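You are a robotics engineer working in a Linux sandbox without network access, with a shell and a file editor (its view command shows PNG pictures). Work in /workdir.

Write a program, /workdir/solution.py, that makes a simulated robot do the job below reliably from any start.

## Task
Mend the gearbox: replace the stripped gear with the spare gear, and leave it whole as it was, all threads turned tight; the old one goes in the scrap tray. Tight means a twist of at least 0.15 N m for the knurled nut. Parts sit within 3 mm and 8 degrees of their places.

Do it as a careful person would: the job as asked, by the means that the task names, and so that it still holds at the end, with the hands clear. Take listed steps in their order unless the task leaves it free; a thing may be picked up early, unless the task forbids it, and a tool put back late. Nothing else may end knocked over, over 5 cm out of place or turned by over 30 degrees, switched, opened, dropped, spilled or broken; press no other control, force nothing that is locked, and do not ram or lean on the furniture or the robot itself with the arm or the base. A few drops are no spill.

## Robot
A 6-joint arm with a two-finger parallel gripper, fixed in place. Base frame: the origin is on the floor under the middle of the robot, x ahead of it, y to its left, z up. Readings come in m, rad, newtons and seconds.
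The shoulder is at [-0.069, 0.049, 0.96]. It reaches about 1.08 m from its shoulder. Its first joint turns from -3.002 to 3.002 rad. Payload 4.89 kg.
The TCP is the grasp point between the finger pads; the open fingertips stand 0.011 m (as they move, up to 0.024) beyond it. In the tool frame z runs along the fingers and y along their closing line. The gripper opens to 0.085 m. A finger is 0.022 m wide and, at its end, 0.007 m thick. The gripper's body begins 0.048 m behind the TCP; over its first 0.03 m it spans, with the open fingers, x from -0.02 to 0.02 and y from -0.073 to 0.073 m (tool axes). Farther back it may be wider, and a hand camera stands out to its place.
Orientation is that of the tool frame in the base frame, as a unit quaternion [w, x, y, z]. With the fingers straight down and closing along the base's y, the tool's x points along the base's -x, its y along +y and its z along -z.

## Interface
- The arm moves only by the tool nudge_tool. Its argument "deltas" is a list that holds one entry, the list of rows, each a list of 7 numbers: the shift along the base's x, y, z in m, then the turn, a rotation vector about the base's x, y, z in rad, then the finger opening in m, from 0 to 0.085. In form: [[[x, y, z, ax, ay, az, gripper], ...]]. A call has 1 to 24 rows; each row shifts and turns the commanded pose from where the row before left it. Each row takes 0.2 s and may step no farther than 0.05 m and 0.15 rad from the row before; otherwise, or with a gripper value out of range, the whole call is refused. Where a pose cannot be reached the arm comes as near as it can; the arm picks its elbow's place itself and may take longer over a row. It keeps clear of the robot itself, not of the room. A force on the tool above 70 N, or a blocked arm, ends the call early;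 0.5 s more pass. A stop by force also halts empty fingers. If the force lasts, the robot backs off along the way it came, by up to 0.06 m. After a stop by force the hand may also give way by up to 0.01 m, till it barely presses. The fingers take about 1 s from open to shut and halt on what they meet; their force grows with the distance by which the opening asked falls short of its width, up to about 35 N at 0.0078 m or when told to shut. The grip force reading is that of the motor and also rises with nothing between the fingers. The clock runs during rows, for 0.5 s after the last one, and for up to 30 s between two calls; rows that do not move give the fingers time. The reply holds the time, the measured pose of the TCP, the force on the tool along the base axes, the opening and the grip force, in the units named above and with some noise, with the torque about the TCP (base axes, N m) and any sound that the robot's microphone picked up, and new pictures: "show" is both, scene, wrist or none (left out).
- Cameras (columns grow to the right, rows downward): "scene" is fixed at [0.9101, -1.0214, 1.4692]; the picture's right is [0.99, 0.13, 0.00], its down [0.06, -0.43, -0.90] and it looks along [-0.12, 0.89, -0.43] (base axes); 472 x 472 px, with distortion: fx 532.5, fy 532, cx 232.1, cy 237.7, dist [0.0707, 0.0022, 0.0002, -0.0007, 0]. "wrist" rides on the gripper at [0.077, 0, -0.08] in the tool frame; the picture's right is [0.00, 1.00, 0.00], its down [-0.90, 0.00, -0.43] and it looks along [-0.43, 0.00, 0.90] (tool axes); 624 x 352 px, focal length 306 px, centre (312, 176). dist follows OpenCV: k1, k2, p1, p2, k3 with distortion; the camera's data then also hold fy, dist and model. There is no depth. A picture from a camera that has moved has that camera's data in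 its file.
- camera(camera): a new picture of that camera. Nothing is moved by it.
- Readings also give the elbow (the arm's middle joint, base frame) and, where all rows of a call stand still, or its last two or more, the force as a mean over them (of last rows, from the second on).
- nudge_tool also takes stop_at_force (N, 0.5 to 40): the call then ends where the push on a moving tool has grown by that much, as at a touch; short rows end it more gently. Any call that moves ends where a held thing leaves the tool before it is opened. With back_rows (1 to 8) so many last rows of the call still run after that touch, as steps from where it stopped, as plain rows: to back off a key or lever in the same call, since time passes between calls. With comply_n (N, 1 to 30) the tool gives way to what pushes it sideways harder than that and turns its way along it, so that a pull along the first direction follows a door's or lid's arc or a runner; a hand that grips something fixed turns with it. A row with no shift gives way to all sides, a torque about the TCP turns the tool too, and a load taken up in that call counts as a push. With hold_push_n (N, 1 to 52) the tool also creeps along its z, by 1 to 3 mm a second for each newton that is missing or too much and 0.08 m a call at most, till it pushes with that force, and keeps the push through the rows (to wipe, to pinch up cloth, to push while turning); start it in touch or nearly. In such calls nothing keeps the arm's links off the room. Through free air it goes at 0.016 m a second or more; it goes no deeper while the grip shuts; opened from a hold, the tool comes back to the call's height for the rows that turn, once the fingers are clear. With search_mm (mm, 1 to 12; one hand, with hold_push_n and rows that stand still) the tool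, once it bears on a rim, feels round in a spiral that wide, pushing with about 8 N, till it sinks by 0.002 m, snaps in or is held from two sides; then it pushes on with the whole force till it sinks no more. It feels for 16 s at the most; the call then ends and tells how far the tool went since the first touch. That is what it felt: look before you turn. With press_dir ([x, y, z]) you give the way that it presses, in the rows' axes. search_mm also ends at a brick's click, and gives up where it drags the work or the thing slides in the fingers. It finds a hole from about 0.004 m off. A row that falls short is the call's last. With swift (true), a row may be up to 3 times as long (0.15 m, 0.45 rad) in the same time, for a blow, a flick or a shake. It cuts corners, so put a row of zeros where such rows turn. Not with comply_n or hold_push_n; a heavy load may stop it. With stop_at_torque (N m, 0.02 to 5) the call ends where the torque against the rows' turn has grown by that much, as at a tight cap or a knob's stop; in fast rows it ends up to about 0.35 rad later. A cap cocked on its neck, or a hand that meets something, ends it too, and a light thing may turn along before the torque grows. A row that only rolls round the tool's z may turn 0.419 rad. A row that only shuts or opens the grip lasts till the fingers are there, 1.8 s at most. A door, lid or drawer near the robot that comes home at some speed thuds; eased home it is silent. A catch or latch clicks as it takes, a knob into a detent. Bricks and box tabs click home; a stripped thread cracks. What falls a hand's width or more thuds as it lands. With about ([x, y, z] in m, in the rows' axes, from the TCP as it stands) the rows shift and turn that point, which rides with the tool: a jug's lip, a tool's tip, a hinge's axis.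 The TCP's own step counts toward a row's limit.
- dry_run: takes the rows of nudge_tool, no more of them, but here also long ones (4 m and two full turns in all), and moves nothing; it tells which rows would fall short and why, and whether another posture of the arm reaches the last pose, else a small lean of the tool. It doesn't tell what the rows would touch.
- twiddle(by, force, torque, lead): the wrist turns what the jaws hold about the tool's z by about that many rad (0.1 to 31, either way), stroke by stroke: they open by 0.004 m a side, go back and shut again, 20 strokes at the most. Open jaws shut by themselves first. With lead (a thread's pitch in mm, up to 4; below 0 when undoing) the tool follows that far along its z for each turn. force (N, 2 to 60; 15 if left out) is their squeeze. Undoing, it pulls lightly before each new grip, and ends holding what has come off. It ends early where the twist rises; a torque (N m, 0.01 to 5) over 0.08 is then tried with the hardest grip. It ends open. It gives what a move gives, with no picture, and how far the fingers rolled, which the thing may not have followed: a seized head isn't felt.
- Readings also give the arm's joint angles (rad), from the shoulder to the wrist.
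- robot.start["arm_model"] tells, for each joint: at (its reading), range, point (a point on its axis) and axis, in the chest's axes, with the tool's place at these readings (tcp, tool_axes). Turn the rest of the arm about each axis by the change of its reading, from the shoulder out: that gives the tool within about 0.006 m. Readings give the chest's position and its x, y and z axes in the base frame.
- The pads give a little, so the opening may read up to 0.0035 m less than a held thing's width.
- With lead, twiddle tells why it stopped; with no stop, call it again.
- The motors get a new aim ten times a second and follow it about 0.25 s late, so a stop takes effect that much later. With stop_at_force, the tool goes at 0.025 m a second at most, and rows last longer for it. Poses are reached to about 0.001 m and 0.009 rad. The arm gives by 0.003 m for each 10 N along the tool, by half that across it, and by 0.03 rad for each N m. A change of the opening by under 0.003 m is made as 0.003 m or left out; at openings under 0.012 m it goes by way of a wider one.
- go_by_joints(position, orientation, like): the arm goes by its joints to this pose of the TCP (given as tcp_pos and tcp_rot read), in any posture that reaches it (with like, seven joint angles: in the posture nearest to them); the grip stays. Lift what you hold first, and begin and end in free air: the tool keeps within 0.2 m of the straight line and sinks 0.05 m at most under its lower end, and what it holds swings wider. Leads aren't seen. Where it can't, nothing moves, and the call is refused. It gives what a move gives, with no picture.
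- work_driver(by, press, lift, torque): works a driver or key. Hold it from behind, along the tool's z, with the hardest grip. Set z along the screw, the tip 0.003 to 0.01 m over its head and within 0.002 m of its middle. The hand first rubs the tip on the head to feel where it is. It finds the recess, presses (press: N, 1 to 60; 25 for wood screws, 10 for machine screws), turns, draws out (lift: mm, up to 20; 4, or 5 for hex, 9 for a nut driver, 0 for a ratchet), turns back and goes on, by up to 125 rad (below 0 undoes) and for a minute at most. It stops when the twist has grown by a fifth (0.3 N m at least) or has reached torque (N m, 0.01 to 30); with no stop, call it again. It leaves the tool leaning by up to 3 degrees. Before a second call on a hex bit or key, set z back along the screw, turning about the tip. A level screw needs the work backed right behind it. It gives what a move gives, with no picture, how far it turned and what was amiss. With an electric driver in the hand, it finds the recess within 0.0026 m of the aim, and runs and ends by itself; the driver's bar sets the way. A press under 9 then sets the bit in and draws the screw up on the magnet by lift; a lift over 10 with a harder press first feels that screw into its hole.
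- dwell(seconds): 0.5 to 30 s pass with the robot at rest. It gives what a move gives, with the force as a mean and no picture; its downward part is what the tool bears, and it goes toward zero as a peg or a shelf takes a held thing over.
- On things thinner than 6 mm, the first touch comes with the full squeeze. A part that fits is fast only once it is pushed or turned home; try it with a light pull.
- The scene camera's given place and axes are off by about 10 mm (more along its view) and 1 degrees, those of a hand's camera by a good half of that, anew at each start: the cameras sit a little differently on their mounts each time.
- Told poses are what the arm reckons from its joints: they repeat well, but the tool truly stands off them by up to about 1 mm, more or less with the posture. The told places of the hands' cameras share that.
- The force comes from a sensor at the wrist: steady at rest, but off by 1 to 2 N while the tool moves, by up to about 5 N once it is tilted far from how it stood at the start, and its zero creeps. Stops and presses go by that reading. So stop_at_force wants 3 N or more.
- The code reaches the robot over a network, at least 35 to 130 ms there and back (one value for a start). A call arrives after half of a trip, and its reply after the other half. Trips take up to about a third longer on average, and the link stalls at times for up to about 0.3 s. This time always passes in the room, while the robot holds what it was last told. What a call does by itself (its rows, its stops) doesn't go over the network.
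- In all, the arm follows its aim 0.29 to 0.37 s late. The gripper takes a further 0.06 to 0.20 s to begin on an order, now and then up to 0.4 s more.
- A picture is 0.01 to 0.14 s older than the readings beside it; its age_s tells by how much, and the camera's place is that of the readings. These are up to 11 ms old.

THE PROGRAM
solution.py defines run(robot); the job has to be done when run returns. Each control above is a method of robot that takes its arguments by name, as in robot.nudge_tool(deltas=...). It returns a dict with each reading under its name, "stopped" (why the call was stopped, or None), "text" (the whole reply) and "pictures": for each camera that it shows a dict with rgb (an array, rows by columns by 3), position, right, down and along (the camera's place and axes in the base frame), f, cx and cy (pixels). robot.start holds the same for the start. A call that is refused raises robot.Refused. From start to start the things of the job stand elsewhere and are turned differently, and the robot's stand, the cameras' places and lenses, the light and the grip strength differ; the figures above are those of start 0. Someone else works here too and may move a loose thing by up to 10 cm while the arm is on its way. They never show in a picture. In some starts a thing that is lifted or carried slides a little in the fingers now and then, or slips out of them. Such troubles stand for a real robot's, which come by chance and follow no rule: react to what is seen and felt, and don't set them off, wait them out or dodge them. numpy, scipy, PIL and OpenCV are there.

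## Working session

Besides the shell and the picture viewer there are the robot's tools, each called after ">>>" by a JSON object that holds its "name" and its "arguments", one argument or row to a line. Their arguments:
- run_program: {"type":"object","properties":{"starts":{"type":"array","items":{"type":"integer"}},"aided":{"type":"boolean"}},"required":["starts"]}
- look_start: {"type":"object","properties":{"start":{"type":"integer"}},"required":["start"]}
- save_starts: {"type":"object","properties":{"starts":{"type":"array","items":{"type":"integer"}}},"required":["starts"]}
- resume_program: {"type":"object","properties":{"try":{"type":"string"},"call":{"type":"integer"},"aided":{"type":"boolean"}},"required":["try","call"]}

Start 0 reads:
time_s: 0.0
tcp_pos: [0.1225, 0.5394, 1.038]
tcp_rot: [0.0, 0.0, 1.0, 0.0]
force: [0.0, 0.0, 0.0]
ft_torque: [0.0, 0.0, 0.0]
width: 0.0853
grip_force: 0.0
joint angles: [1.206, 0.113, 0.0, 1.721, 1.834, 1.571, 1.206]
elbow: [0.0701, 0.047, 1.3818]
chest position: [-0.0, -0.0002, 0.9601]
chest axes: [[1.0, 0.0, 0.0], [0.0, 1.0, 0.0], [0.0, 0.0, 1.0]]
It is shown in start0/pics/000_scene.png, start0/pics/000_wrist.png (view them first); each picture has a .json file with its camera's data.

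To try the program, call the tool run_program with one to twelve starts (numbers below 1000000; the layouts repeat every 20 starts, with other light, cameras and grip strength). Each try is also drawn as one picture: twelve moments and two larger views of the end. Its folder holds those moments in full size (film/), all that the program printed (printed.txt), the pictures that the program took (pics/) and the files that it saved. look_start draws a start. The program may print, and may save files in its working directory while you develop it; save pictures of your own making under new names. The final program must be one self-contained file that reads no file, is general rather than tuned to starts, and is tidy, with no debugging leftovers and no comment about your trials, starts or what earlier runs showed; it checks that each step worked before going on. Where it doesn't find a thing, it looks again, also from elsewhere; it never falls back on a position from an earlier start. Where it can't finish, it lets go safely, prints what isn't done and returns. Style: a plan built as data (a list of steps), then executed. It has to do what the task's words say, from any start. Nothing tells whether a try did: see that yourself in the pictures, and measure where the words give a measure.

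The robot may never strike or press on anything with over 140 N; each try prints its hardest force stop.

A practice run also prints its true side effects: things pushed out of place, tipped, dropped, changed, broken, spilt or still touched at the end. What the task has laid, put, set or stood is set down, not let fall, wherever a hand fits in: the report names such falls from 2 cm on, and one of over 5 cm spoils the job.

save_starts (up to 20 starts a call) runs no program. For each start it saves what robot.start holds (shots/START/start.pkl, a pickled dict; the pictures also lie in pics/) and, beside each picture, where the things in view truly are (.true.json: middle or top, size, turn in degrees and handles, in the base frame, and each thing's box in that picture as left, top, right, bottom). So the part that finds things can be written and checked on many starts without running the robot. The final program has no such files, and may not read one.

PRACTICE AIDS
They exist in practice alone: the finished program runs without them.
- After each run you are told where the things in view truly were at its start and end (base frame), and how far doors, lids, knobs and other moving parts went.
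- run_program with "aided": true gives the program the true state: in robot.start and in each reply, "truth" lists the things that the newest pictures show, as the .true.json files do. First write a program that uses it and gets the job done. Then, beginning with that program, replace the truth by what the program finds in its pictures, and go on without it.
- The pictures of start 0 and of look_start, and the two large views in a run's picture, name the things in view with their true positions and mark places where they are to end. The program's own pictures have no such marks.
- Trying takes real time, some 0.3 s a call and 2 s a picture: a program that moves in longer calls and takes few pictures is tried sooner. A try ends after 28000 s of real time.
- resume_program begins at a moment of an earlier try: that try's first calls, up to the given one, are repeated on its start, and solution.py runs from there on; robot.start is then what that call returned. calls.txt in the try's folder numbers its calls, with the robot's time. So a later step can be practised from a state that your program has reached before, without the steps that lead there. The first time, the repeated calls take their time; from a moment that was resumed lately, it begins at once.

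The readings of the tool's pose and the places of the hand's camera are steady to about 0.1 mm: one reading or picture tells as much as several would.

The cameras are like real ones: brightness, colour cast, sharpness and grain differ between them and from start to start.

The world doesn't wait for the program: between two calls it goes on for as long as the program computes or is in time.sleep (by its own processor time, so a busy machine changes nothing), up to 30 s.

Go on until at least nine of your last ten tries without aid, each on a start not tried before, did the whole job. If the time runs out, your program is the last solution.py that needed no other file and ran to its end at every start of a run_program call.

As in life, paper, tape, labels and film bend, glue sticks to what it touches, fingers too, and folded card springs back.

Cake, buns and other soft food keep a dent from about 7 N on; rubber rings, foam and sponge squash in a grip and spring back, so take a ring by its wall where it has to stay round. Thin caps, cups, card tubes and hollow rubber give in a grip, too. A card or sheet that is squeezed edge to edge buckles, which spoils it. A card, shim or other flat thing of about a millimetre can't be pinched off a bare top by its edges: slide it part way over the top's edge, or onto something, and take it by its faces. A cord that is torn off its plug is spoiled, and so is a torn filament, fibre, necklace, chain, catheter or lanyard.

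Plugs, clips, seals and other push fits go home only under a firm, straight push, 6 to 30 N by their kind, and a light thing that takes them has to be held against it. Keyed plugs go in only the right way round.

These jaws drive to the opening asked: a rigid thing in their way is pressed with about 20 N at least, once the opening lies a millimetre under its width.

```bash
cd /workdir; ls -laR . | head -50; cat start0/pics/*.json
```

```text
.:
total 16
drwxr-xr-x  4 agent agent 4096 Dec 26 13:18 .
drwxr-xr-x 22 root  root  4096 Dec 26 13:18 ..
drwxr-xr-x  2 agent agent 4096 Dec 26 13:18 pics
drwxr-xr-x  3 agent agent 4096 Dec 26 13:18 start0

./pics:
total 8
drwxr-xr-x 2 agent agent 4096 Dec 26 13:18 .
drwxr-xr-x 4 agent agent 4096 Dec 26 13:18 ..

./start0:
total 12
drwxr-xr-x 3 agent agent 4096 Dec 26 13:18 .
drwxr-xr-x 4 agent agent 4096 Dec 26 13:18 ..
drwxr-xr-x 2 agent agent 4096 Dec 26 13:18 pics

./start0/pics:
total 576
drwxr-xr-x 2 agent agent   4096 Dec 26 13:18 .
drwxr-xr-x 3 agent agent   4096 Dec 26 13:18 ..
-rw-r--r-- 1 agent agent    275 Jan  1  1970 000_scene.json
-rw-r--r-- 1 agent agent 322402 Jan  1  1970 000_scene.png
-rw-r--r-- 1 agent agent    192 Jan  1  1970 000_wrist.json
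-rw-r--r-- 1 agent agent 246572 Jan  1  1970 000_wrist.png
{"position": [0.9101, -1.0214, 1.4692], "right": [0.9918, 0.1276, 0.0], "down": [0.0551, -0.4287, -0.9018], "along": [-0.115, 0.8944, -0.4322], "f": 532.5, "cx": 232.1, "cy": 237.7, "fy": 532.0, "dist": [0.0707, 0.0022, 0.0002, -0.0007, 0], "model": "radial", "age_s": 0.104}{"position": [0.0449, 0.5388, 1.1177], "right": [-0.0002, 1.0, -0.0008], "down": [0.9028, 0.0006, 0.43], "along": [0.43, -0.0007, -0.9028], "f": 305.9, "cx": 312.0, "cy": 176.0, "age_s": 0.11}
```

View /workdir/start0/pics/000_scene.png

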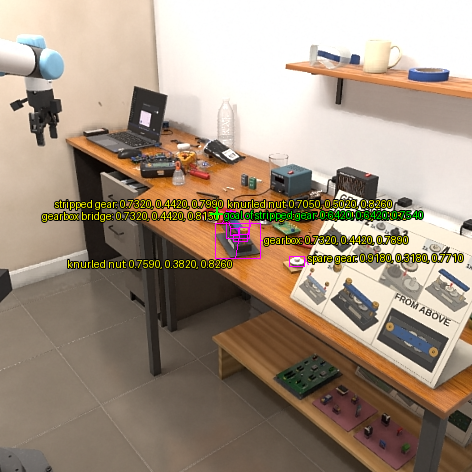

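View /workdir/start0/pics/000_wrist.png

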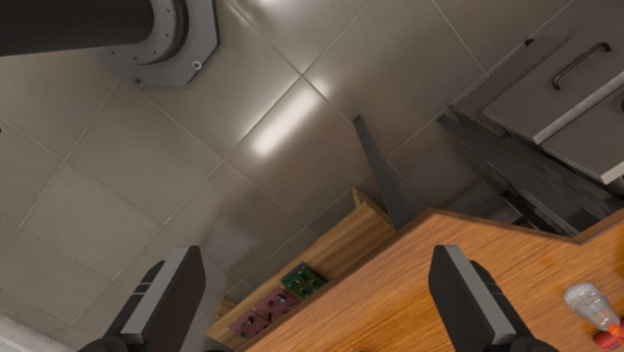

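>>> {"name": "save_starts", "arguments": {
  "starts": [0,1,2,3,4,5,6,7,8,9,10,11,12,13,14,15,16,17,18,19]
}}

```text
shots/0: start.pkl, pics/000_scene.true.json, pics/000_wrist.true.json
shots/1: start.pkl, pics/000_scene.true.json, pics/000_wrist.true.json
shots/2: start.pkl, pics/000_scene.true.json, pics/000_wrist.true.json
shots/3: start.pkl, pics/000_scene.true.json, pics/000_wrist.true.json
shots/4: start.pkl, pics/000_scene.true.json, pics/000_wrist.true.json
shots/5: start.pkl, pics/000_scene.true.json, pics/000_wrist.true.json
shots/6: start.pkl, pics/000_scene.true.json, pics/000_wrist.true.json
shots/7: start.pkl, pics/000_scene.true.json, pics/000_wrist.true.json
shots/8: start.pkl, pics/000_scene.true.json, pics/000_wrist.true.json
shots/9: start.pkl, pics/000_scene.true.json, pics/000_wrist.true.json
shots/10: start.pkl, pics/000_scene.true.json, pics/000_wrist.true.json
shots/11: start.pkl, pics/000_scene.true.json, pics/000_wrist.true.json
shots/12: start.pkl, pics/000_scene.true.json, pics/000_wrist.true.json
shots/13: start.pkl, pics/000_scene.true.json, pics/000_wrist.true.json
shots/14: start.pkl, pics/000_scene.true.json, pics/000_wrist.true.json
shots/15: start.pkl, pics/000_scene.true.json, pics/000_wrist.true.json
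shots/16: start.pkl, pics/000_scene.true.json, pics/000_wrist.true.json
shots/17: start.pkl, pics/000_scene.true.json, pics/000_wrist.true.json
shots/18: start.pkl, pics/000_scene.true.json, pics/000_wrist.true.json
shots/19: start.pkl, pics/000_scene.true.json, pics/000_wrist.true.json
```

>>> {"name": "look_start", "arguments": {
  "start": 1
}}

```text
time_s: 0.0
tcp_pos: [0.5553, 0.1545, 1.0494]
tcp_rot: [0.002, -0.002, 1.0, -0.001]
force: [0.0, 0.0, 0.0]
ft_torque: [0.0, 0.0, 0.0]
width: 0.0851
grip_force: 0.1
joint angles: [0.042, 0.047, 0.0, 1.765, 1.815, 1.573, 0.038]
elbow: [0.0799, 0.0079, 1.3849]
chest position: [0.0001, 0.0, 0.9602]
chest axes: [[1.0, 0.0, 0.0], [0.0, 1.0, 0.0], [0.0, 0.0, 1.0]]
pictures: runs/002_start1/pics/000_scene.png, runs/002_start1/pics/000_wrist.png
```

```bash
cd /workdir; cat shots/0/pics/000_scene.true.json; echo; cat shots/0/pics/000_wrist.true.json; echo; python3 -c "
import pickle
d=pickle.load(open('shots/0/start.pkl','rb'))
for k,v in d.items():
    if k=='pictures':
        for c,p in v.items():
            print(c,{kk:(vv if kk!='rgb' else vv.shape) for kk,vv in p.items()})
    else: print(k,repr(v))
"; nproc; free -g; python3 -c "import cv2,scipy,numpy;print(cv2.__version__,scipy.__version__,numpy.__version__)"; pip list 2>/dev/null
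```

```text
{"time_s": 0.0, "things": [{"name": "gearbox", "centre": [0.732, 0.442, 0.789], "size": [0.17, 0.096, 0.078], "yaw": -66.0, "tilt": 0, "foot_top_z": [0.75, 0.828], "box": [215, 223, 260, 258]}, {"name": "metal gear", "centre": [0.743, 0.417, 0.798], "size": [0.039, 0.039, 0.021], "yaw": -66.0, "tilt": 0, "foot_top_z": [0.788, 0.809], "box": [233, 234, 247, 241]}, {"name": "spare gear", "centre": [0.918, 0.318, 0.771], "size": [0.039, 0.039, 0.022], "yaw": -64.0, "tilt": 0, "foot_top_z": [0.76, 0.782], "box": [289, 256, 304, 266]}, {"name": "gearbox bridge", "centre": [0.732, 0.442, 0.815], "size": [0.152, 0.026, 0.008], "yaw": -66.0, "tilt": 0, "foot_top_z": [0.811, 0.819], "box": [226, 216, 249, 238]}, {"name": "knurled nut", "centre": [0.705, 0.502, 0.826], "size": [0.024, 0.024, 0.015], "yaw": -66.0, "tilt": 0, "foot_top_z": [0.819, 0.834], "box": [227, 211, 235, 218]}, {"name": "knurled nut", "centre": [0.759, 0.382, 0.826], "size": [0.024, 0.024, 0.015], "yaw": -66.0, "tilt": 0, "foot_top_z": [0.819, 0.834], "box": [239, 227, 248, 234]}, {"name": "stripped gear", "centre": [0.732, 0.442, 0.799], "size": [0.039, 0.039, 0.022], "yaw": -66.0, "tilt": 0, "foot_top_z": [0.788, 0.81], "box": [230, 228, 238, 235]}, {"name": "scrap", "top": [0.642, 0.642, 0.754], "size": [0.094, 0.094], "yaw": -24.0}]}
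{"time_s": 0.0, "things": [{"name": "gearbox", "centre": [0.732, 0.442, 0.789], "size": [0.17, 0.096, 0.078], "yaw": -66.0, "tilt": 0, "foot_top_z": [0.75, 0.828]}, {"name": "metal gear", "centre": [0.743, 0.417, 0.798], "size": [0.039, 0.039, 0.021], "yaw": -66.0, "tilt": 0, "foot_top_z": [0.788, 0.809]}, {"name": "spare gear", "centre": [0.918, 0.318, 0.771], "size": [0.039, 0.039, 0.022], "yaw": -64.0, "tilt": 0, "foot_top_z": [0.76, 0.782]}, {"name": "gearbox bridge", "centre": [0.732, 0.442, 0.815], "size": [0.152, 0.026, 0.008], "yaw": -66.0, "tilt": 0, "foot_top_z": [0.811, 0.819]}, {"name": "knurled nut", "centre": [0.705, 0.502, 0.826], "size": [0.024, 0.024, 0.015], "yaw": -66.0, "tilt": 0, "foot_top_z": [0.819, 0.834]}, {"name": "knurled nut", "centre": [0.759, 0.382, 0.826], "size": [0.024, 0.024, 0.015], "yaw": -66.0, "tilt": 0, "foot_top_z": [0.819, 0.834]}, {"name": "stripped gear", "centre": [0.732, 0.442, 0.799], "size": [0.039, 0.039, 0.022], "yaw": -66.0, "tilt": 0, "foot_top_z": [0.788, 0.81]}, {"name": "scrap", "top": [0.642, 0.642, 0.754], "size": [0.094, 0.094], "yaw": -24.0}]}
stopped None
text 'time_s: 0.0\ntcp_pos: [0.1225, 0.5394, 1.038]\ntcp_rot: [0.0, 0.0, 1.0, 0.0]\nforce: [0.0, 0.0, 0.0]\nft_torque: [0.0, 0.0, 0.0]\nwidth: 0.0853\ngrip_force: 0.0\njoint angles: [1.206, 0.113, 0.0, 1.721, 1.834, 1.571, 1.206]\nelbow: [0.0701, 0.047, 1.3818]\nchest position: [-0.0, -0.0002, 0.9601]\nchest axes: [[1.0, 0.0, 0.0], [0.0, 1.0, 0.0], [0.0, 0.0, 1.0]]'
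time_s 0.0
tcp_pos [0.1225, 0.5394, 1.038]
tcp_rot [0.0, 0.0, 1.0, 0.0]
force [0.0, 0.0, 0.0]
ft_torque [0.0, 0.0, 0.0]
width 0.0853
grip_force 0.0
joint angles [1.206, 0.113, 0.0, 1.721, 1.834, 1.571, 1.206]
elbow [0.0701, 0.047, 1.3818]
chest position [-0.0, -0.0002, 0.9601]
chest axes [[1.0, 0.0, 0.0], [0.0, 1.0, 0.0], [0.0, 0.0, 1.0]]
scene {'position': array([ 0.9101, -1.0214,  1.4692]), 'right': array([0.9918, 0.1276, 0.    ]), 'down': array([ 0.0551, -0.4287, -0.9018]), 'along': array([-0.115 ,  0.8944, -0.4322]), 'f': 532.5, 'cx': 232.1, 'cy': 237.7, 'fy': 532.0, 'dist': array([ 0.0707,  0.0022,  0.0002, -0.0007,  0.    ]), 'model': 'radial', 'age_s': 0.104, 'rgb': (472, 472, 3)}
wrist {'position': array([0.0449, 0.5388, 1.1177]), 'right': array([-2.e-04,  1.e+00, -8.e-04]), 'down': array([9.028e-01, 6.000e-04, 4.300e-01]), 'along': array([ 4.300e-01, -7.000e-04, -9.028e-01]), 'f': 305.9, 'cx': 312.0, 'cy': 176.0, 'age_s': 0.11, 'rgb': (352, 624, 3)}
arm_model {'at': [1.2062, 0.11275, 0.0, 1.72159, 1.83417, 1.5708, 1.2062], 'range': [[-2.96706, 2.96706], [-1.65806, 1.95477], [0.0, 0.0], [0.03491, 2.86234], [-1.15192, 4.76475], [-2.96706, 2.96706], [-3.05433, 3.05433]], 'point': [[0.06, 0.0, 0.0], [-0.0689, 0.0492, 0.0], [-0.0689, 0.0492, 0.0], [0.0705, 0.0471, 0.4223], [0.2055, 0.4007, 0.3202], [0.0868, 0.446, 0.3202], [0.1225, 0.5394, 0.2202]], 'axis': [[0.0, 0.0, 1.0], [-0.9343, 0.3566, 0.0], [0.0, 0.0, 0.0], [-0.9343, 0.3566, 0.0], [0.9343, -0.3566, 0.0], [-0.3566, -0.9343, 0.0002], [-0.0001, -0.0001, -1.0]], 'slides': [False, False, False, False, False, False, False], 'tcp': [0.1225, 0.5394, 0.0781], 'tool_axes': [[-1.0, 0.0001, 0.0001], [0.0001, 1.0, -0.0001], [-0.0001, -0.0001, -1.0]]}
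2
               total        used        free      shared  buff/cache   available
Mem:               3           0           3           0           0           3
Swap:              0           0           0
4.12.0 1.16.1 2.3.5
```

```bash
cd /workdir; mkdir -p tmp; python3 -c "
import pickle,cv2,numpy as np
for j in range(2):
  ims=[]
  for i in range(j*12,min(20,j*12+12)):
    d=pickle.load(open(f'shots/{i}/start.pkl','rb'))
    im=d['pictures']['scene']['rgb'][:,:,::-1].copy()
    print(i,im.shape,d['pictures']['wrist']['rgb'].shape)
    im=cv2.resize(im,(472,472))
    cv2.putText(im,str(i),(5,25),0,0.9,(0,0,255),2)
    ims.append(im)
  while len(ims)%4: ims.append(ims[0]*0)
  cv2.imwrite(f'tmp/all{j}.png',np.vstack([np.hstack(ims[k:k+4]) for k in range(0,len(ims),4)]))
d=pickle.load(open(f'shots/0/start.pkl','rb'))
im=d['pictures']['scene']['rgb'][:,:,::-1]
cv2.imwrite('tmp/z.png',cv2.resize(im[170:400,190:472],None,fx=5,fy=5,interpolation=cv2.INTER_CUBIC))
"
```

```text
0 (472, 472, 3) (352, 624, 3)
1 (472, 472, 3) (352, 624, 3)
2 (472, 472, 3) (352, 624, 3)
3 (472, 472, 3) (352, 624, 3)
4 (472, 472, 3) (352, 624, 3)
5 (472, 472, 3) (352, 624, 3)
6 (472, 472, 3) (352, 624, 3)
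7 (472, 472, 3) (352, 624, 3)
8 (472, 472, 3) (352, 624, 3)
9 (472, 472, 3) (352, 624, 3)
10 (472, 472, 3) (352, 624, 3)
11 (472, 472, 3) (352, 624, 3)
12 (472, 472, 3) (352, 624, 3)
13 (472, 472, 3) (352, 624, 3)
14 (472, 472, 3) (352, 624, 3)
15 (472, 472, 3) (352, 624, 3)
16 (472, 472, 3) (352, 624, 3)
17 (472, 472, 3) (352, 624, 3)
18 (472, 472, 3) (352, 624, 3)
19 (472, 472, 3) (352, 624, 3)
```

View /workdir/tmp/all0.png

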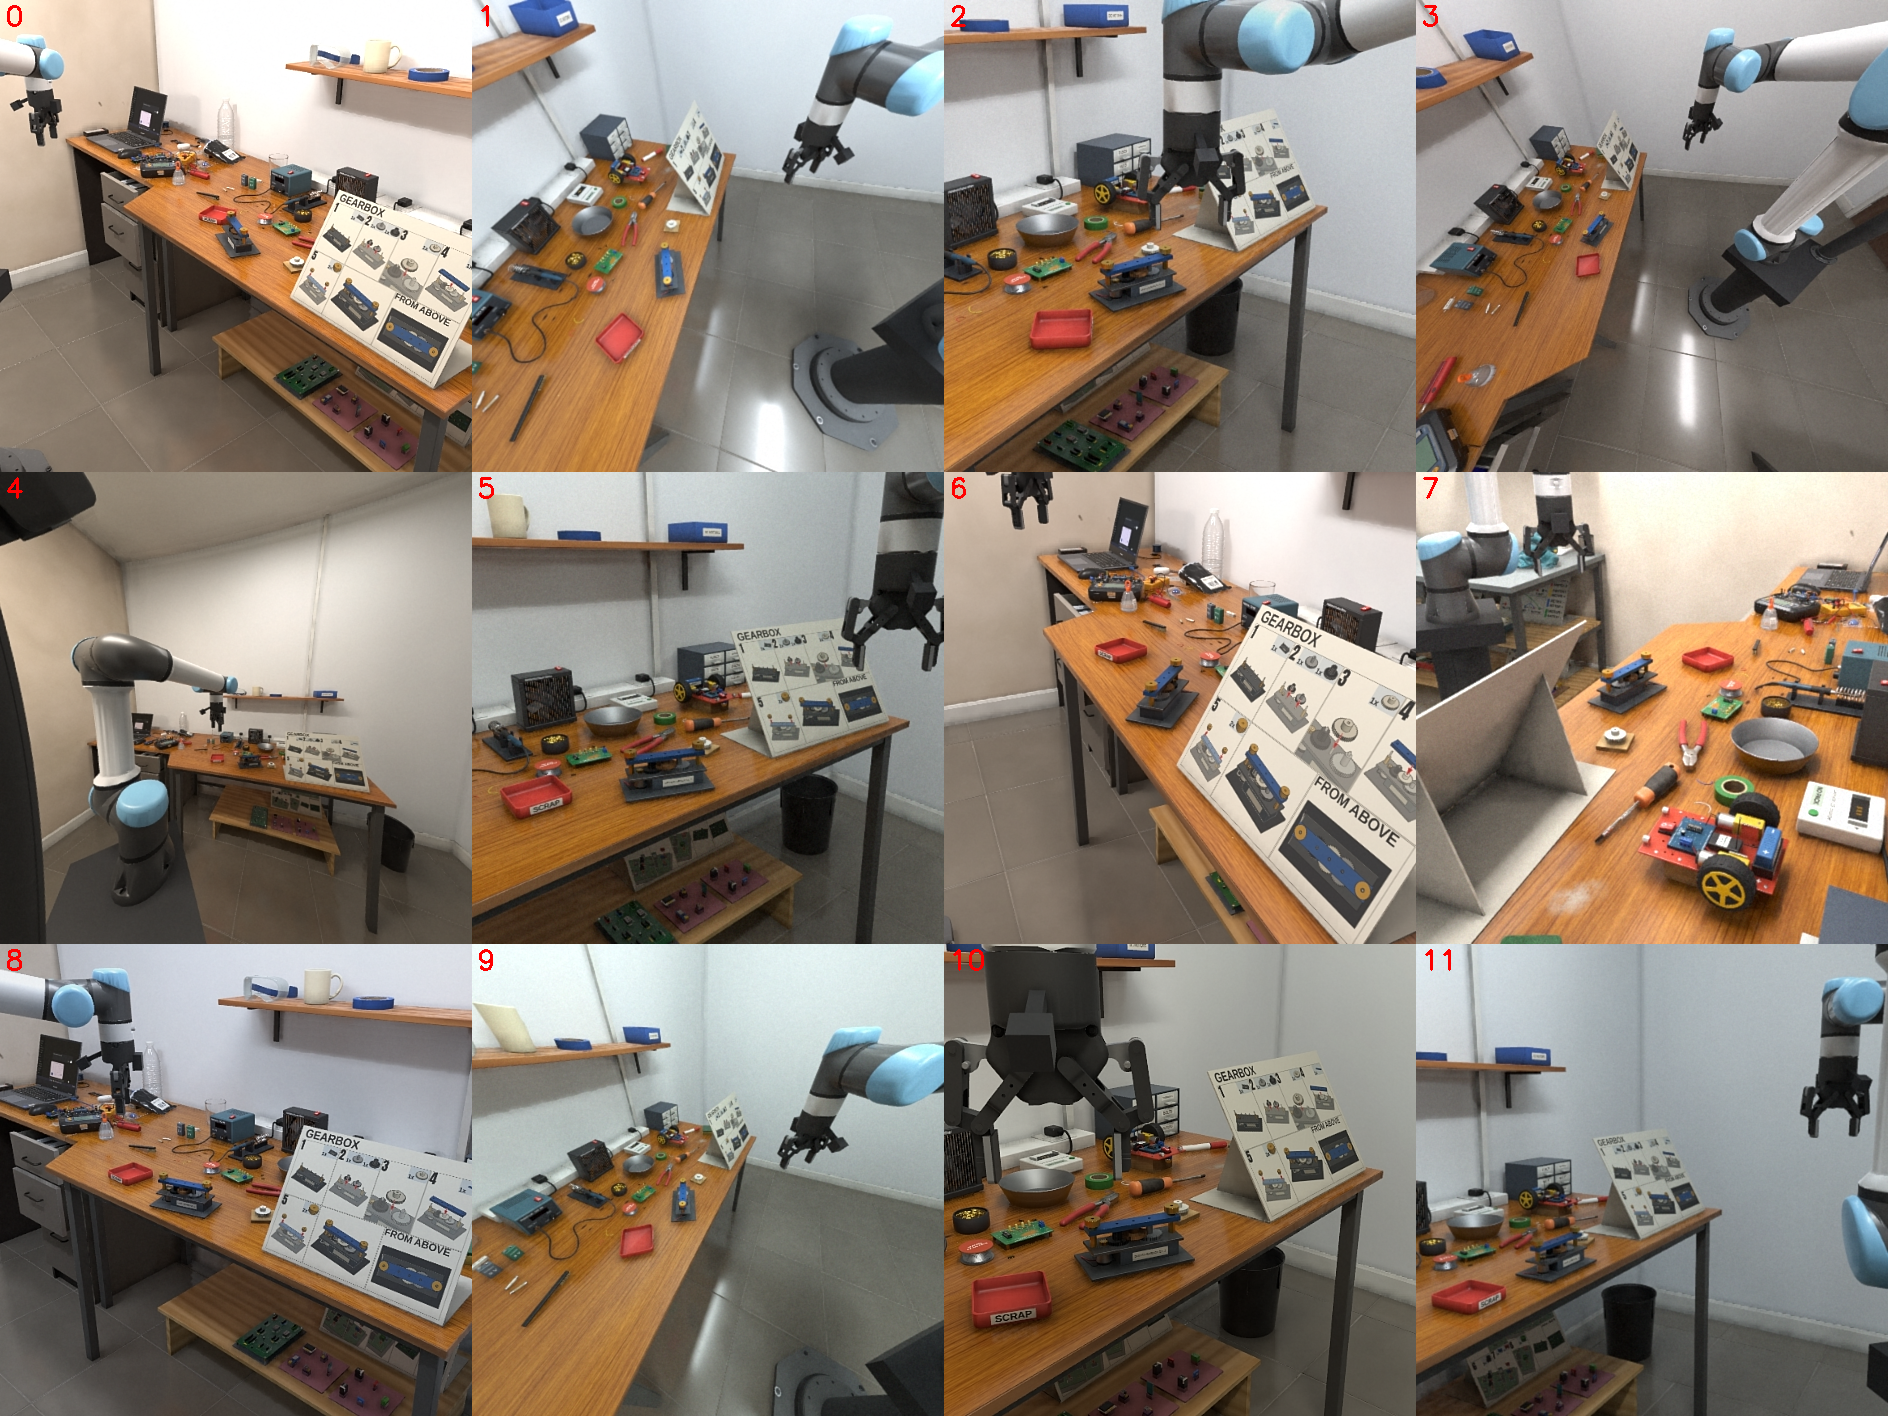

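View /workdir/tmp/all1.png

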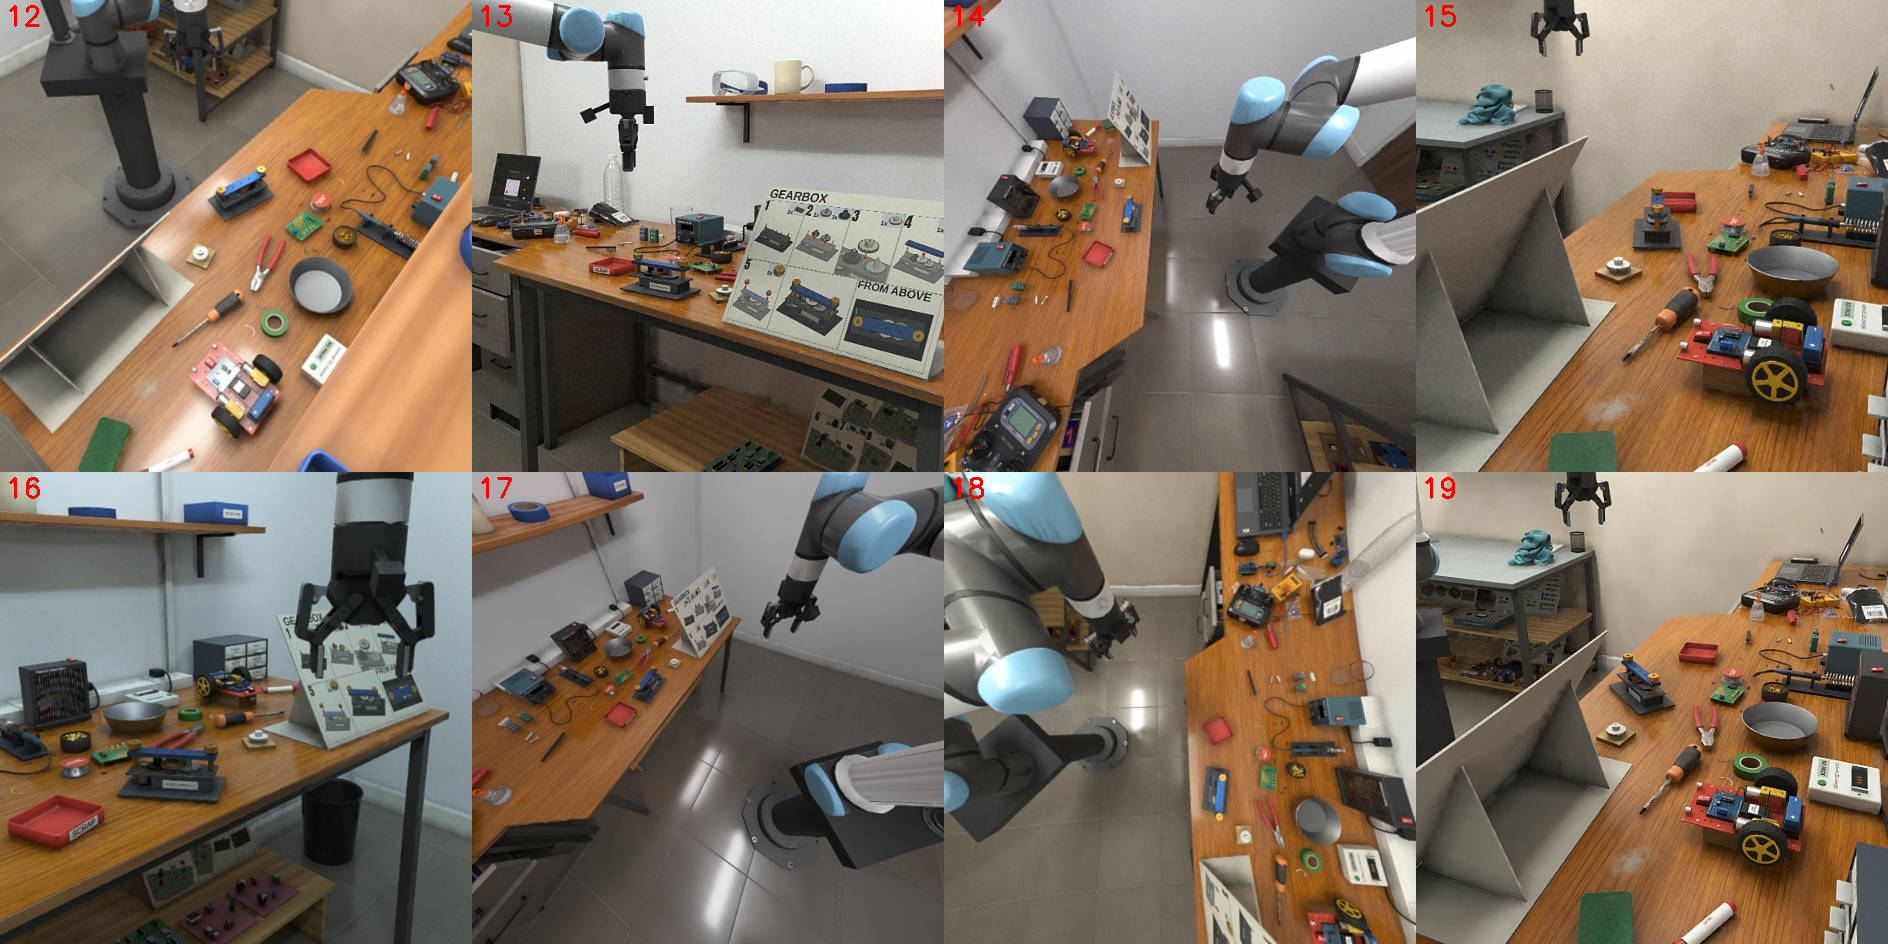

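View /workdir/tmp/z.png

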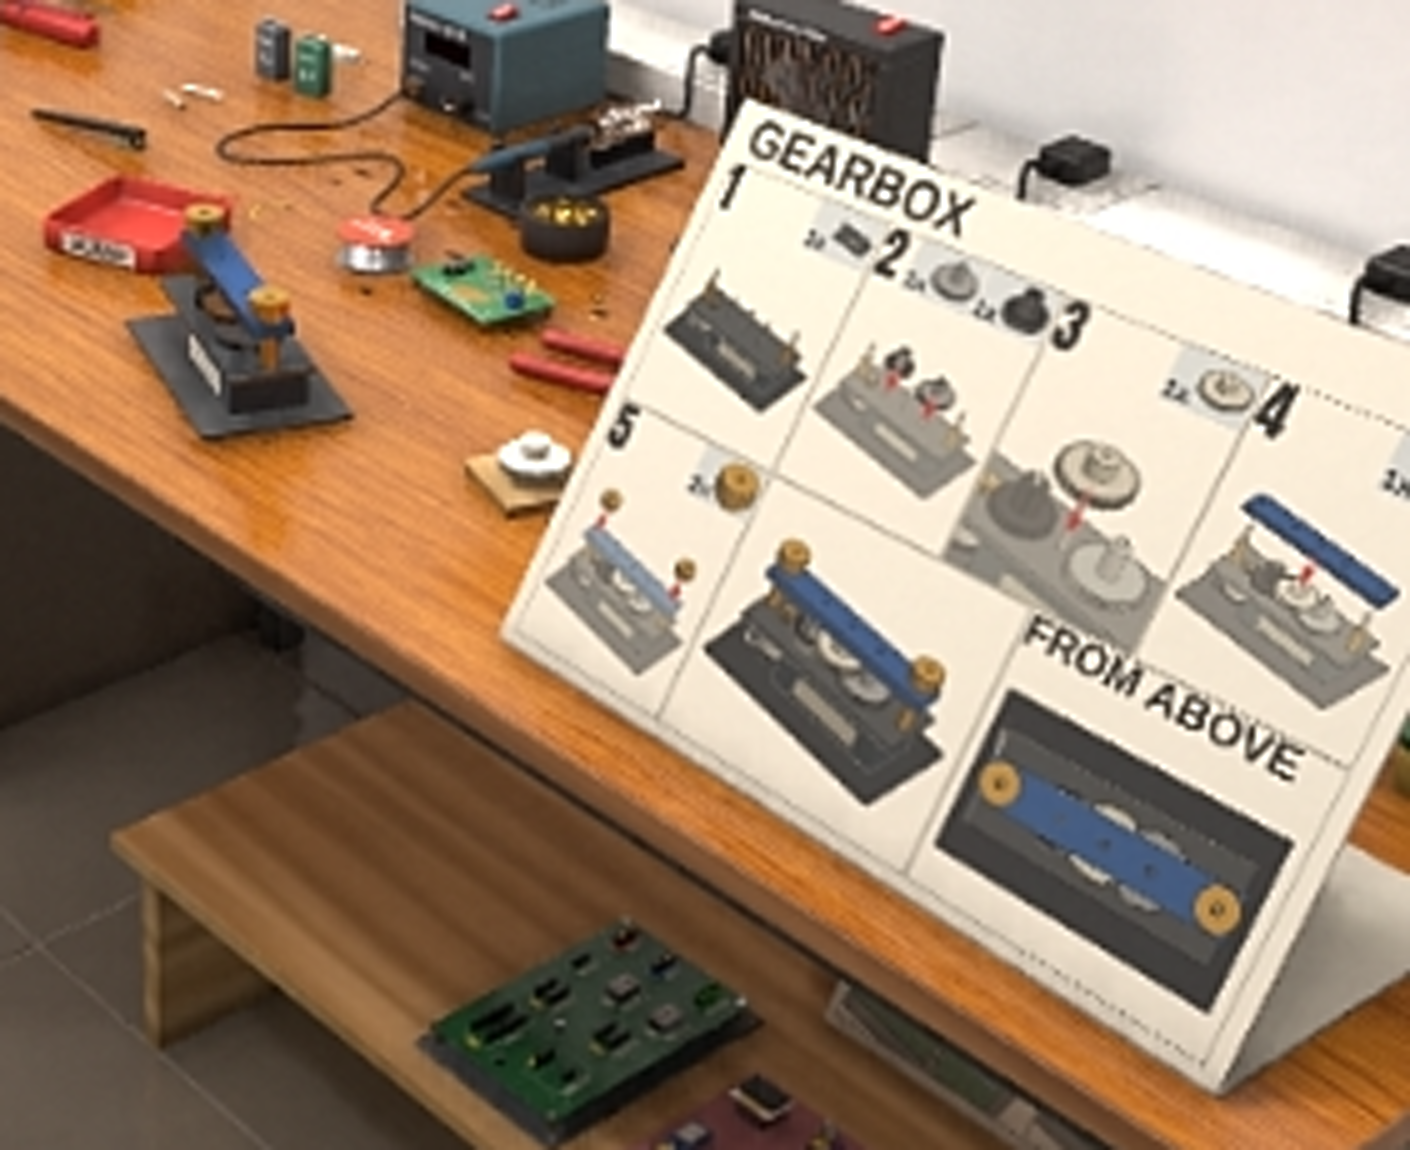

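```bash
cd /workdir; python3 -c "
import pickle,json,numpy as np
for i in range(20):
    d=pickle.load(open(f'shots/{i}/start.pkl','rb'))
    t=json.load(open(f'shots/{i}/pics/000_scene.true.json'))['things']
    s=d['pictures']['scene']
    print(i,'tcp',d['tcp_pos'],d['tcp_rot'],'cam',s['position'],s['f'],'sh',d['arm_model']['point'][1],d['chest position'])
    for o in t: print('    ',o['name'],o.get('centre',o.get('top')),o['size'],o['yaw'],o.get('foot_top_z'),o.get('box'))
" > tmp/truth.txt; head -64 tmp/truth.txt; grep tcp tmp/truth.txt
```

```text
0 tcp [0.1225, 0.5394, 1.038] [0.0, 0.0, 1.0, 0.0] cam [ 0.9101 -1.0214  1.4692] 532.5 sh [-0.0689, 0.0492, 0.0] [-0.0, -0.0002, 0.9601]
     gearbox [0.732, 0.442, 0.789] [0.17, 0.096, 0.078] -66.0 [0.75, 0.828] [215, 223, 260, 258]
     metal gear [0.743, 0.417, 0.798] [0.039, 0.039, 0.021] -66.0 [0.788, 0.809] [233, 234, 247, 241]
     spare gear [0.918, 0.318, 0.771] [0.039, 0.039, 0.022] -64.0 [0.76, 0.782] [289, 256, 304, 266]
     gearbox bridge [0.732, 0.442, 0.815] [0.152, 0.026, 0.008] -66.0 [0.811, 0.819] [226, 216, 249, 238]
     knurled nut [0.705, 0.502, 0.826] [0.024, 0.024, 0.015] -66.0 [0.819, 0.834] [227, 211, 235, 218]
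     knurled nut [0.759, 0.382, 0.826] [0.024, 0.024, 0.015] -66.0 [0.819, 0.834] [239, 227, 248, 234]
     stripped gear [0.732, 0.442, 0.799] [0.039, 0.039, 0.022] -66.0 [0.788, 0.81] [230, 228, 238, 235]
     scrap [0.642, 0.642, 0.754] [0.094, 0.094] -24.0 None None
1 tcp [0.5553, 0.1545, 1.0494] [0.002, -0.002, 1.0, -0.001] cam [0.2278 0.6453 1.4713] 222.4 sh [0.0542, 0.1379, 0.0] [0.0001, 0.0, 0.9602]
     gearbox [0.621, 0.579, 0.789] [0.17, 0.096, 0.078] -20.0 [0.75, 0.828] [182, 249, 214, 298]
     metal gear [0.646, 0.57, 0.798] [0.039, 0.039, 0.021] -20.0 [0.788, 0.809] [189, 257, 201, 264]
     spare gear [0.81, 0.48, 0.771] [0.039, 0.039, 0.022] -34.0 [0.76, 0.782] [194, 219, 205, 229]
     gearbox bridge [0.621, 0.579, 0.815] [0.152, 0.026, 0.008] -20.0 [0.811, 0.819] [189, 245, 201, 287]
     knurled nut [0.559, 0.602, 0.826] [0.024, 0.024, 0.015] -20.0 [0.819, 0.834] [191, 277, 199, 285]
     knurled nut [0.683, 0.556, 0.826] [0.024, 0.024, 0.015] -20.0 [0.819, 0.834] [189, 242, 196, 249]
     stripped gear [0.621, 0.579, 0.799] [0.039, 0.039, 0.022] -20.0 [0.788, 0.81] [189, 262, 202, 271]
     scrap [0.501, 0.784, 0.754] [0.094, 0.094] -68.0 None None
2 tcp [0.4508, 0.402, 1.014] [0.0, 0.0, 1.0, 0.0] cam [-0.3166  0.5811  1.2821] 630.7 sh [-0.0131, 0.117, 0.0] [0.0001, 0.0, 0.9599]
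     gearbox [0.774, 0.432, 0.789] [0.17, 0.096, 0.078] -66.0 [0.75, 0.828] [144, 260, 243, 313]
     black gear [0.763, 0.457, 0.798] [0.033, 0.033, 0.021] -66.0 [0.788, 0.809] [172, 271, 191, 284]
     metal gear [0.785, 0.408, 0.798] [0.039, 0.039, 0.021] -66.0 [0.788, 0.809] [200, 265, 216, 277]
     spare gear [0.96, 0.377, 0.771] [0.039, 0.039, 0.022] -28.0 [0.76, 0.782] [197, 243, 215, 254]
     gearbox bridge [0.774, 0.432, 0.815] [0.152, 0.026, 0.008] -66.0 [0.811, 0.819] [155, 253, 229, 276]
     knurled nut [0.747, 0.493, 0.826] [0.024, 0.024, 0.015] -66.0 [0.819, 0.834] [157, 259, 170, 271]
     knurled nut [0.801, 0.372, 0.826] [0.024, 0.024, 0.015] -66.0 [0.819, 0.834] [215, 245, 227, 255]
     stripped gear [0.774, 0.432, 0.799] [0.039, 0.039, 0.022] -66.0 [0.788, 0.81] [186, 267, 204, 278]
     scrap [0.636, 0.583, 0.754] [0.094, 0.094] -6.0 None None
     scrap tray [0.636, 0.583, 0.762] [0.1, 0.1, 0.024] -6.0 [0.75, 0.774] [86, 309, 149, 350]
3 tcp [0.56, 0.0201, 1.0715] [0.0, 0.001, 1.0, 0.0] cam [0.057  0.6449 1.471 ] 169.5 sh [0.0915, 0.1343, 0.0] [-0.0002, -0.0001, 0.96]
     gearbox [0.634, 0.55, 0.789] [0.17, 0.096, 0.078] -60.0 [0.75, 0.828] [164, 217, 198, 247]
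     metal gear [0.647, 0.526, 0.798] [0.039, 0.039, 0.021] -60.0 [0.788, 0.809] [183, 221, 187, 227]
     spare gear [0.852, 0.389, 0.771] [0.039, 0.039, 0.022] -58.0 [0.76, 0.782] [185, 191, 192, 197]
     gearbox bridge [0.634, 0.55, 0.815] [0.152, 0.026, 0.008] -60.0 [0.811, 0.819] [166, 214, 190, 237]
     knurled nut [0.601, 0.607, 0.826] [0.024, 0.024, 0.015] -60.0 [0.819, 0.834] [166, 230, 172, 235]
     knurled nut [0.666, 0.493, 0.826] [0.024, 0.024, 0.015] -60.0 [0.819, 0.834] [183, 211, 188, 216]
     stripped gear [0.634, 0.55, 0.799] [0.039, 0.039, 0.022] -60.0 [0.788, 0.81] [178, 224, 184, 230]
     scrap [0.483, 0.669, 0.754] [0.094, 0.094] -26.0 None None
4 tcp [0.4294, 0.3428, 1.0787] [0.0, 0.0, 1.0, 0.0] cam [ 0.0574 -0.487   1.3213] 163.2 sh [-0.0036, 0.1225, 0.0] [-0.0, -0.0001, 0.9601]
     gearbox [0.725, 0.414, 0.789] [0.17, 0.096, 0.078] -21.0 [0.75, 0.828] [237, 286, 264, 297]
     black gear [0.7, 0.423, 0.798] [0.033, 0.033, 0.021] -21.0 [0.788, 0.809] None
     metal gear [0.75, 0.404, 0.798] [0.039, 0.039, 0.021] -21.0 [0.788, 0.809] None
     spare gear [0.847, 0.327, 0.771] [0.039, 0.039, 0.022] -41.0 [0.76, 0.782] [268, 290, 275, 294]
     gearbox bridge [0.725, 0.414, 0.815] [0.152, 0.026, 0.008] -21.0 [0.811, 0.819] [239, 283, 261, 287]
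     knurled nut [0.664, 0.437, 0.826] [0.024, 0.024, 0.015] -21.0 [0.819, 0.834] None
     knurled nut [0.787, 0.39, 0.826] [0.024, 0.024, 0.015] -21.0 [0.819, 0.834] None
     stripped gear [0.725, 0.414, 0.799] [0.039, 0.039, 0.022] -21.0 [0.788, 0.81] None
     scrap [0.556, 0.606, 0.754] [0.094, 0.094] -27.0 None None
     scrap tray [0.556, 0.606, 0.762] [0.1, 0.1, 0.024] -27.0 [0.75, 0.774] [210, 282, 224, 290]
5 tcp [0.5269, 0.1905, 1.0254] [0.0, -0.001, 1.0, 0.0] cam [-0.1835  0.4121  1.1875] 480.3 sh [0.0437, 0.137, 0.0] [-0.0002, -0.0001, 0.96]
     gearbox [0.658, 0.554, 0.789] [0.17, 0.096, 0.078] -67.0 [0.75, 0.828] [147, 284, 243, 331]
     black gear [0.648, 0.579, 0.798] [0.033, 0.033, 0.021] -67.0 [0.788, 0.809] [171, 289, 189, 302]
     metal gear [0.668, 0.529, 0.798] [0.039, 0.039, 0.021] -67.0 [0.788, 0.809] [198, 286, 218, 299]
     spare gear [0.841, 0.5, 0.771] [0.039, 0.039, 0.022] -26.0 [0.76, 0.782] [225, 265, 239, 276]
     gearbox bridge [0.658, 0.554, 0.815] [0.152, 0.026, 0.008] -67.0 [0.811, 0.819] [152, 276, 233, 293]
     knurled nut [0.633, 0.615, 0.826] [0.024, 0.024, 0.015] -67.0 [0.819, 0.834] [152, 276, 165, 288]
     knurled nut [0.683, 0.493, 0.826] [0.024, 0.024, 0.015] -67.0 [0.819, 0.834] [220, 268, 232, 279]
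     stripped gear [0.658, 0.554, 0.799] [0.039, 0.039, 0.022] -67.0 [0.788, 0.81] [184, 288, 205, 298]
     scrap [0.583, 0.78, 0.754] [0.094, 0.094] -47.0 None None
6 tcp [0.3375, 0.44, 1.08] [0.0, 0.0, 1.0, 0.0] cam [ 1.0575 -0.6089  1.2687] 548.2 sh [-0.0338, 0.1012, 0.0] [0.0, -0.0002, 0.9601]
     gearbox [0.685, 0.327, 0.789] [0.17, 0.096, 0.078] -90.0 [0.75, 0.828] [181, 202, 255, 257]
     black gear [0.685, 0.354, 0.798] [0.033, 0.033, 0.021] -90.0 [0.788, 0.809] [226, 208, 234, 217]
     metal gear [0.684, 0.3, 0.798] [0.039, 0.039, 0.021] -90.0 [0.788, 0.809] [210, 219, 226, 230]
     gearbox bridge [0.685, 0.327, 0.815] [0.152, 0.026, 0.008] -90.0 [0.811, 0.819] [199, 193, 239, 226]
0 tcp [0.1225, 0.5394, 1.038] [0.0, 0.0, 1.0, 0.0] cam [ 0.9101 -1.0214  1.4692] 532.5 sh [-0.0689, 0.0492, 0.0] [-0.0, -0.0002, 0.9601]
1 tcp [0.5553, 0.1545, 1.0494] [0.002, -0.002, 1.0, -0.001] cam [0.2278 0.6453 1.4713] 222.4 sh [0.0542, 0.1379, 0.0] [0.0001, 0.0, 0.9602]
2 tcp [0.4508, 0.402, 1.014] [0.0, 0.0, 1.0, 0.0] cam [-0.3166  0.5811  1.2821] 630.7 sh [-0.0131, 0.117, 0.0] [0.0001, 0.0, 0.9599]
3 tcp [0.56, 0.0201, 1.0715] [0.0, 0.001, 1.0, 0.0] cam [0.057  0.6449 1.471 ] 169.5 sh [0.0915, 0.1343, 0.0] [-0.0002, -0.0001, 0.96]
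4 tcp [0.4294, 0.3428, 1.0787] [0.0, 0.0, 1.0, 0.0] cam [ 0.0574 -0.487   1.3213] 163.2 sh [-0.0036, 0.1225, 0.0] [-0.0, -0.0001, 0.9601]
5 tcp [0.5269, 0.1905, 1.0254] [0.0, -0.001, 1.0, 0.0] cam [-0.1835  0.4121  1.1875] 480.3 sh [0.0437, 0.137, 0.0] [-0.0002, -0.0001, 0.96]
6 tcp [0.3375, 0.44, 1.08] [0.0, 0.0, 1.0, 0.0] cam [ 1.0575 -0.6089  1.2687] 548.2 sh [-0.0338, 0.1012, 0.0] [0.0, -0.0002, 0.9601]
7 tcp [0.4985, 0.2402, 1.0065] [0.0, 0.001, 1.0, 0.0] cam [1.6792e+00 5.0000e-04 1.2665e+00] 517.5 sh [0.0286, 0.1344, 0.0] [-0.0001, -0.0002, 0.9601]
8 tcp [0.5648, 0.3003, 1.0481] [0.001, 0.0, 1.0, 0.0] cam [ 0.7808 -1.0349  1.4157] 571.3 sh [0.0183, 0.1316, 0.0] [-0.0003, -0.0001, 0.9599]
9 tcp [0.5569, 0.0639, 1.0061] [0.0, 0.0, 1.0, -0.001] cam [0.2307 0.4963 1.3134] 181.1 sh [0.0796, 0.1366, 0.0] [-0.0001, 0.0001, 0.9599]
10 tcp [0.192, 0.5848, 1.0463] [0.0, 0.0, 1.0, 0.0] cam [-0.2576  0.538   1.1774] 610.5 sh [-0.0644, 0.0597, 0.0] [-0.0001, -0.0001, 0.9599]
11 tcp [0.5572, -0.0589, 1.0628] [0.0, 0.0, 1.0, 0.0] cam [-0.4979  0.6432  1.1429] 577.8 sh [0.1123, 0.1277, 0.0] [-0.0, -0.0, 0.96]
12 tcp [0.4714, 0.3108, 1.0291] [-0.002, 0.002, 1.0, 0.003] cam [1.4489 0.3148 1.6668] 405.7 sh [0.0087, 0.1281, 0.0] [-0.0001, 0.0, 0.9601]
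13 tcp [0.5636, 0.2545, 1.0608] [0.0, -0.001, 1.0, 0.0] cam [ 0.6493 -1.0499  1.1627] 624.5 sh [0.0288, 0.1344, 0.0] [-0.0001, -0.0002, 0.96]
14 tcp [0.3778, 0.2899, 1.0184] [-0.001, -0.001, 1.0, 0.0] cam [0.225 0.645 1.47 ] 169.4 sh [0.0035, 0.1259, 0.0] [0.0001, -0.0001, 0.9599]
15 tcp [0.2129, 0.5562, 1.0847] [0.0, 0.0, 1.0, 0.0] cam [1.7749 0.0573 1.1736] 609.6 sh [-0.0609, 0.0665, 0.0] [-0.0, -0.0001, 0.9601]
16 tcp [0.4087, 0.3346, 1.0155] [0.0, 0.0, 1.0, 0.0] cam [-0.1996  0.4743  1.133 ] 529.5 sh [-0.0042, 0.1221, 0.0] [0.0001, 0.0001, 0.96]
17 tcp [0.5028, 0.1192, 1.1057] [0.0, -0.001, 1.0, 0.0] cam [0.0579 0.4974 1.4708] 187.3 sh [0.0647, 0.1379, 0.0] [-0.0001, -0.0002, 0.96]
18 tcp [0.125, 0.5888, 1.0425] [0.0, 0.0, 1.0, 0.0] cam [0.3986 0.5015 1.4684] 162.7 sh [-0.0702, 0.0458, 0.0] [-0.0001, 0.0003, 0.9599]
19 tcp [0.2675, 0.5265, 1.0981] [0.0, 0.0, 1.0, 0.001] cam [1.6075 0.1148 1.31  ] 481.3 sh [-0.0527, 0.0796, 0.0] [0.0, -0.0001, 0.96]
```

```bash
cd /workdir; python3 -c "
import pickle,json,numpy as np
for i in range(20):
    d=pickle.load(open(f'shots/{i}/start.pkl','rb'))
    t=json.load(open(f'shots/{i}/pics/000_scene.true.json'))['things']+json.load(open(f'shots/{i}/pics/000_wrist.true.json'))['things']
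    T={o['name']:o for o in t}
    s=d['pictures']['scene'];w=d['pictures']['wrist']
    g=lambda n:(T[n].get('centre',T[n].get('top'))[:2],T[n]['yaw']) if n in T else None
    print(i,g('gearbox'),g('spare gear'),g('scrap'),s.get('model'),s.get('dist'),w['f'],w.get('dist'),sorted(set(T)-{'gearbox','spare gear','scrap','metal gear','black gear','gearbox bridge','knurled nut','stripped gear','scrap tray'}), T['gearbox']['size'],T['gearbox']['foot_top_z'])
"
```

```text
0 ([0.732, 0.442], -66.0) ([0.918, 0.318], -64.0) ([0.642, 0.642], -24.0) radial [ 0.0707  0.0022  0.0002 -0.0007  0.    ] 305.9 None [] [0.17, 0.096, 0.078] [0.75, 0.828]
1 ([0.621, 0.579], -20.0) ([0.81, 0.48], -34.0) ([0.501, 0.784], -68.0) radial [ 0.0707  0.0022  0.0002 -0.0007  0.    ] 305.9 None [] [0.17, 0.096, 0.078] [0.75, 0.828]
2 ([0.774, 0.432], -66.0) ([0.96, 0.377], -28.0) ([0.636, 0.583], -6.0) radial [ 0.0707  0.0022  0.0002 -0.0007  0.    ] 305.9 None [] [0.17, 0.096, 0.078] [0.75, 0.828]
3 ([0.634, 0.55], -60.0) ([0.852, 0.389], -58.0) ([0.483, 0.669], -26.0) radial [ 0.0707  0.0022  0.0002 -0.0007  0.    ] 305.9 None [] [0.17, 0.096, 0.078] [0.75, 0.828]
4 ([0.725, 0.414], -21.0) ([0.847, 0.327], -41.0) ([0.556, 0.606], -27.0) radial [ 0.0707  0.0022  0.0002 -0.0007  0.    ] 305.9 None [] [0.17, 0.096, 0.078] [0.75, 0.828]
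5 ([0.658, 0.554], -67.0) ([0.841, 0.5], -26.0) ([0.583, 0.78], -47.0) radial [ 0.0707  0.0022  0.0002 -0.0007  0.    ] 305.9 None [] [0.17, 0.096, 0.078] [0.75, 0.828]
6 ([0.685, 0.327], -90.0) None ([0.473, 0.568], -25.0) radial [ 0.0707  0.0022  0.0002 -0.0007  0.    ] 305.9 None [] [0.17, 0.096, 0.078] [0.75, 0.828]
7 ([0.667, 0.338], -57.0) ([0.857, 0.248], -34.0) ([0.557, 0.59], -73.0) radial [ 0.0707  0.0022  0.0002 -0.0007  0.    ] 305.9 None ['pin header offcut', 'spares block'] [0.17, 0.096, 0.078] [0.75, 0.828]
8 ([0.699, 0.351], -30.0) ([0.898, 0.27], -6.0) ([0.528, 0.56], -47.0) radial [ 0.0707  0.0022  0.0002 -0.0007  0.    ] 305.9 None ['spares block'] [0.17, 0.096, 0.078] [0.75, 0.828]
9 ([0.728, 0.388], -16.0) ([0.863, 0.276], -51.0) ([0.618, 0.577], -7.0) radial [ 0.0707  0.0022  0.0002 -0.0007  0.    ] 305.9 None ['spares block'] [0.17, 0.096, 0.078] [0.75, 0.828]
10 ([0.632, 0.521], -70.0) ([0.81, 0.434], -47.0) ([0.507, 0.692], -77.0) radial [ 0.0707  0.0022  0.0002 -0.0007  0.    ] 305.9 None [] [0.17, 0.096, 0.078] [0.75, 0.828]
11 ([0.756, 0.496], -45.0) ([0.955, 0.412], -28.0) ([0.604, 0.679], -44.0) radial [ 0.0707  0.0022  0.0002 -0.0007  0.    ] 305.9 None [] [0.17, 0.096, 0.078] [0.75, 0.828]
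12 ([0.692, 0.409], -62.0) ([0.879, 0.285], -29.0) ([0.595, 0.624], -59.0) radial [ 0.0707  0.0022  0.0002 -0.0007  0.    ] 305.9 None [] [0.17, 0.096, 0.078] [0.75, 0.828]
13 ([0.623, 0.37], -36.0) ([0.77, 0.299], -76.0) ([0.496, 0.574], -37.0) radial [ 0.0707  0.0022  0.0002 -0.0007  0.    ] 305.9 None ['pliers', 'spares block'] [0.17, 0.096, 0.078] [0.75, 0.828]
14 ([0.731, 0.471], -44.0) ([0.96, 0.376], -45.0) ([0.677, 0.697], -69.0) radial [ 0.0707  0.0022  0.0002 -0.0007  0.    ] 305.9 None [] [0.17, 0.096, 0.078] [0.75, 0.828]
15 ([0.726, 0.577], -26.0) ([0.882, 0.423], -68.0) ([0.568, 0.705], -29.0) radial [ 0.0707  0.0022  0.0002 -0.0007  0.    ] 305.9 None [] [0.17, 0.096, 0.078] [0.75, 0.828]
16 ([0.663, 0.581], -98.0) ([0.881, 0.426], -77.0) ([0.529, 0.736], -27.0) radial [ 0.0707  0.0022  0.0002 -0.0007  0.    ] 305.9 None [] [0.17, 0.096, 0.078] [0.75, 0.828]
17 ([0.704, 0.59], -39.0) ([0.836, 0.439], -40.0) ([0.58, 0.729], -43.0) radial [ 0.0707  0.0022  0.0002 -0.0007  0.    ] 305.9 None [] [0.17, 0.096, 0.078] [0.75, 0.828]
18 ([0.686, 0.456], -55.0) ([0.867, 0.408], -45.0) ([0.533, 0.642], -20.0) radial [ 0.0707  0.0022  0.0002 -0.0007  0.    ] 305.9 None [] [0.17, 0.096, 0.078] [0.75, 0.828]
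19 ([0.652, 0.52], 4.0) ([0.802, 0.401], -57.0) None radial [ 0.0707  0.0022  0.0002 -0.0007  0.    ] 305.9 None [] [0.17, 0.096, 0.078] [0.75, 0.828]
```

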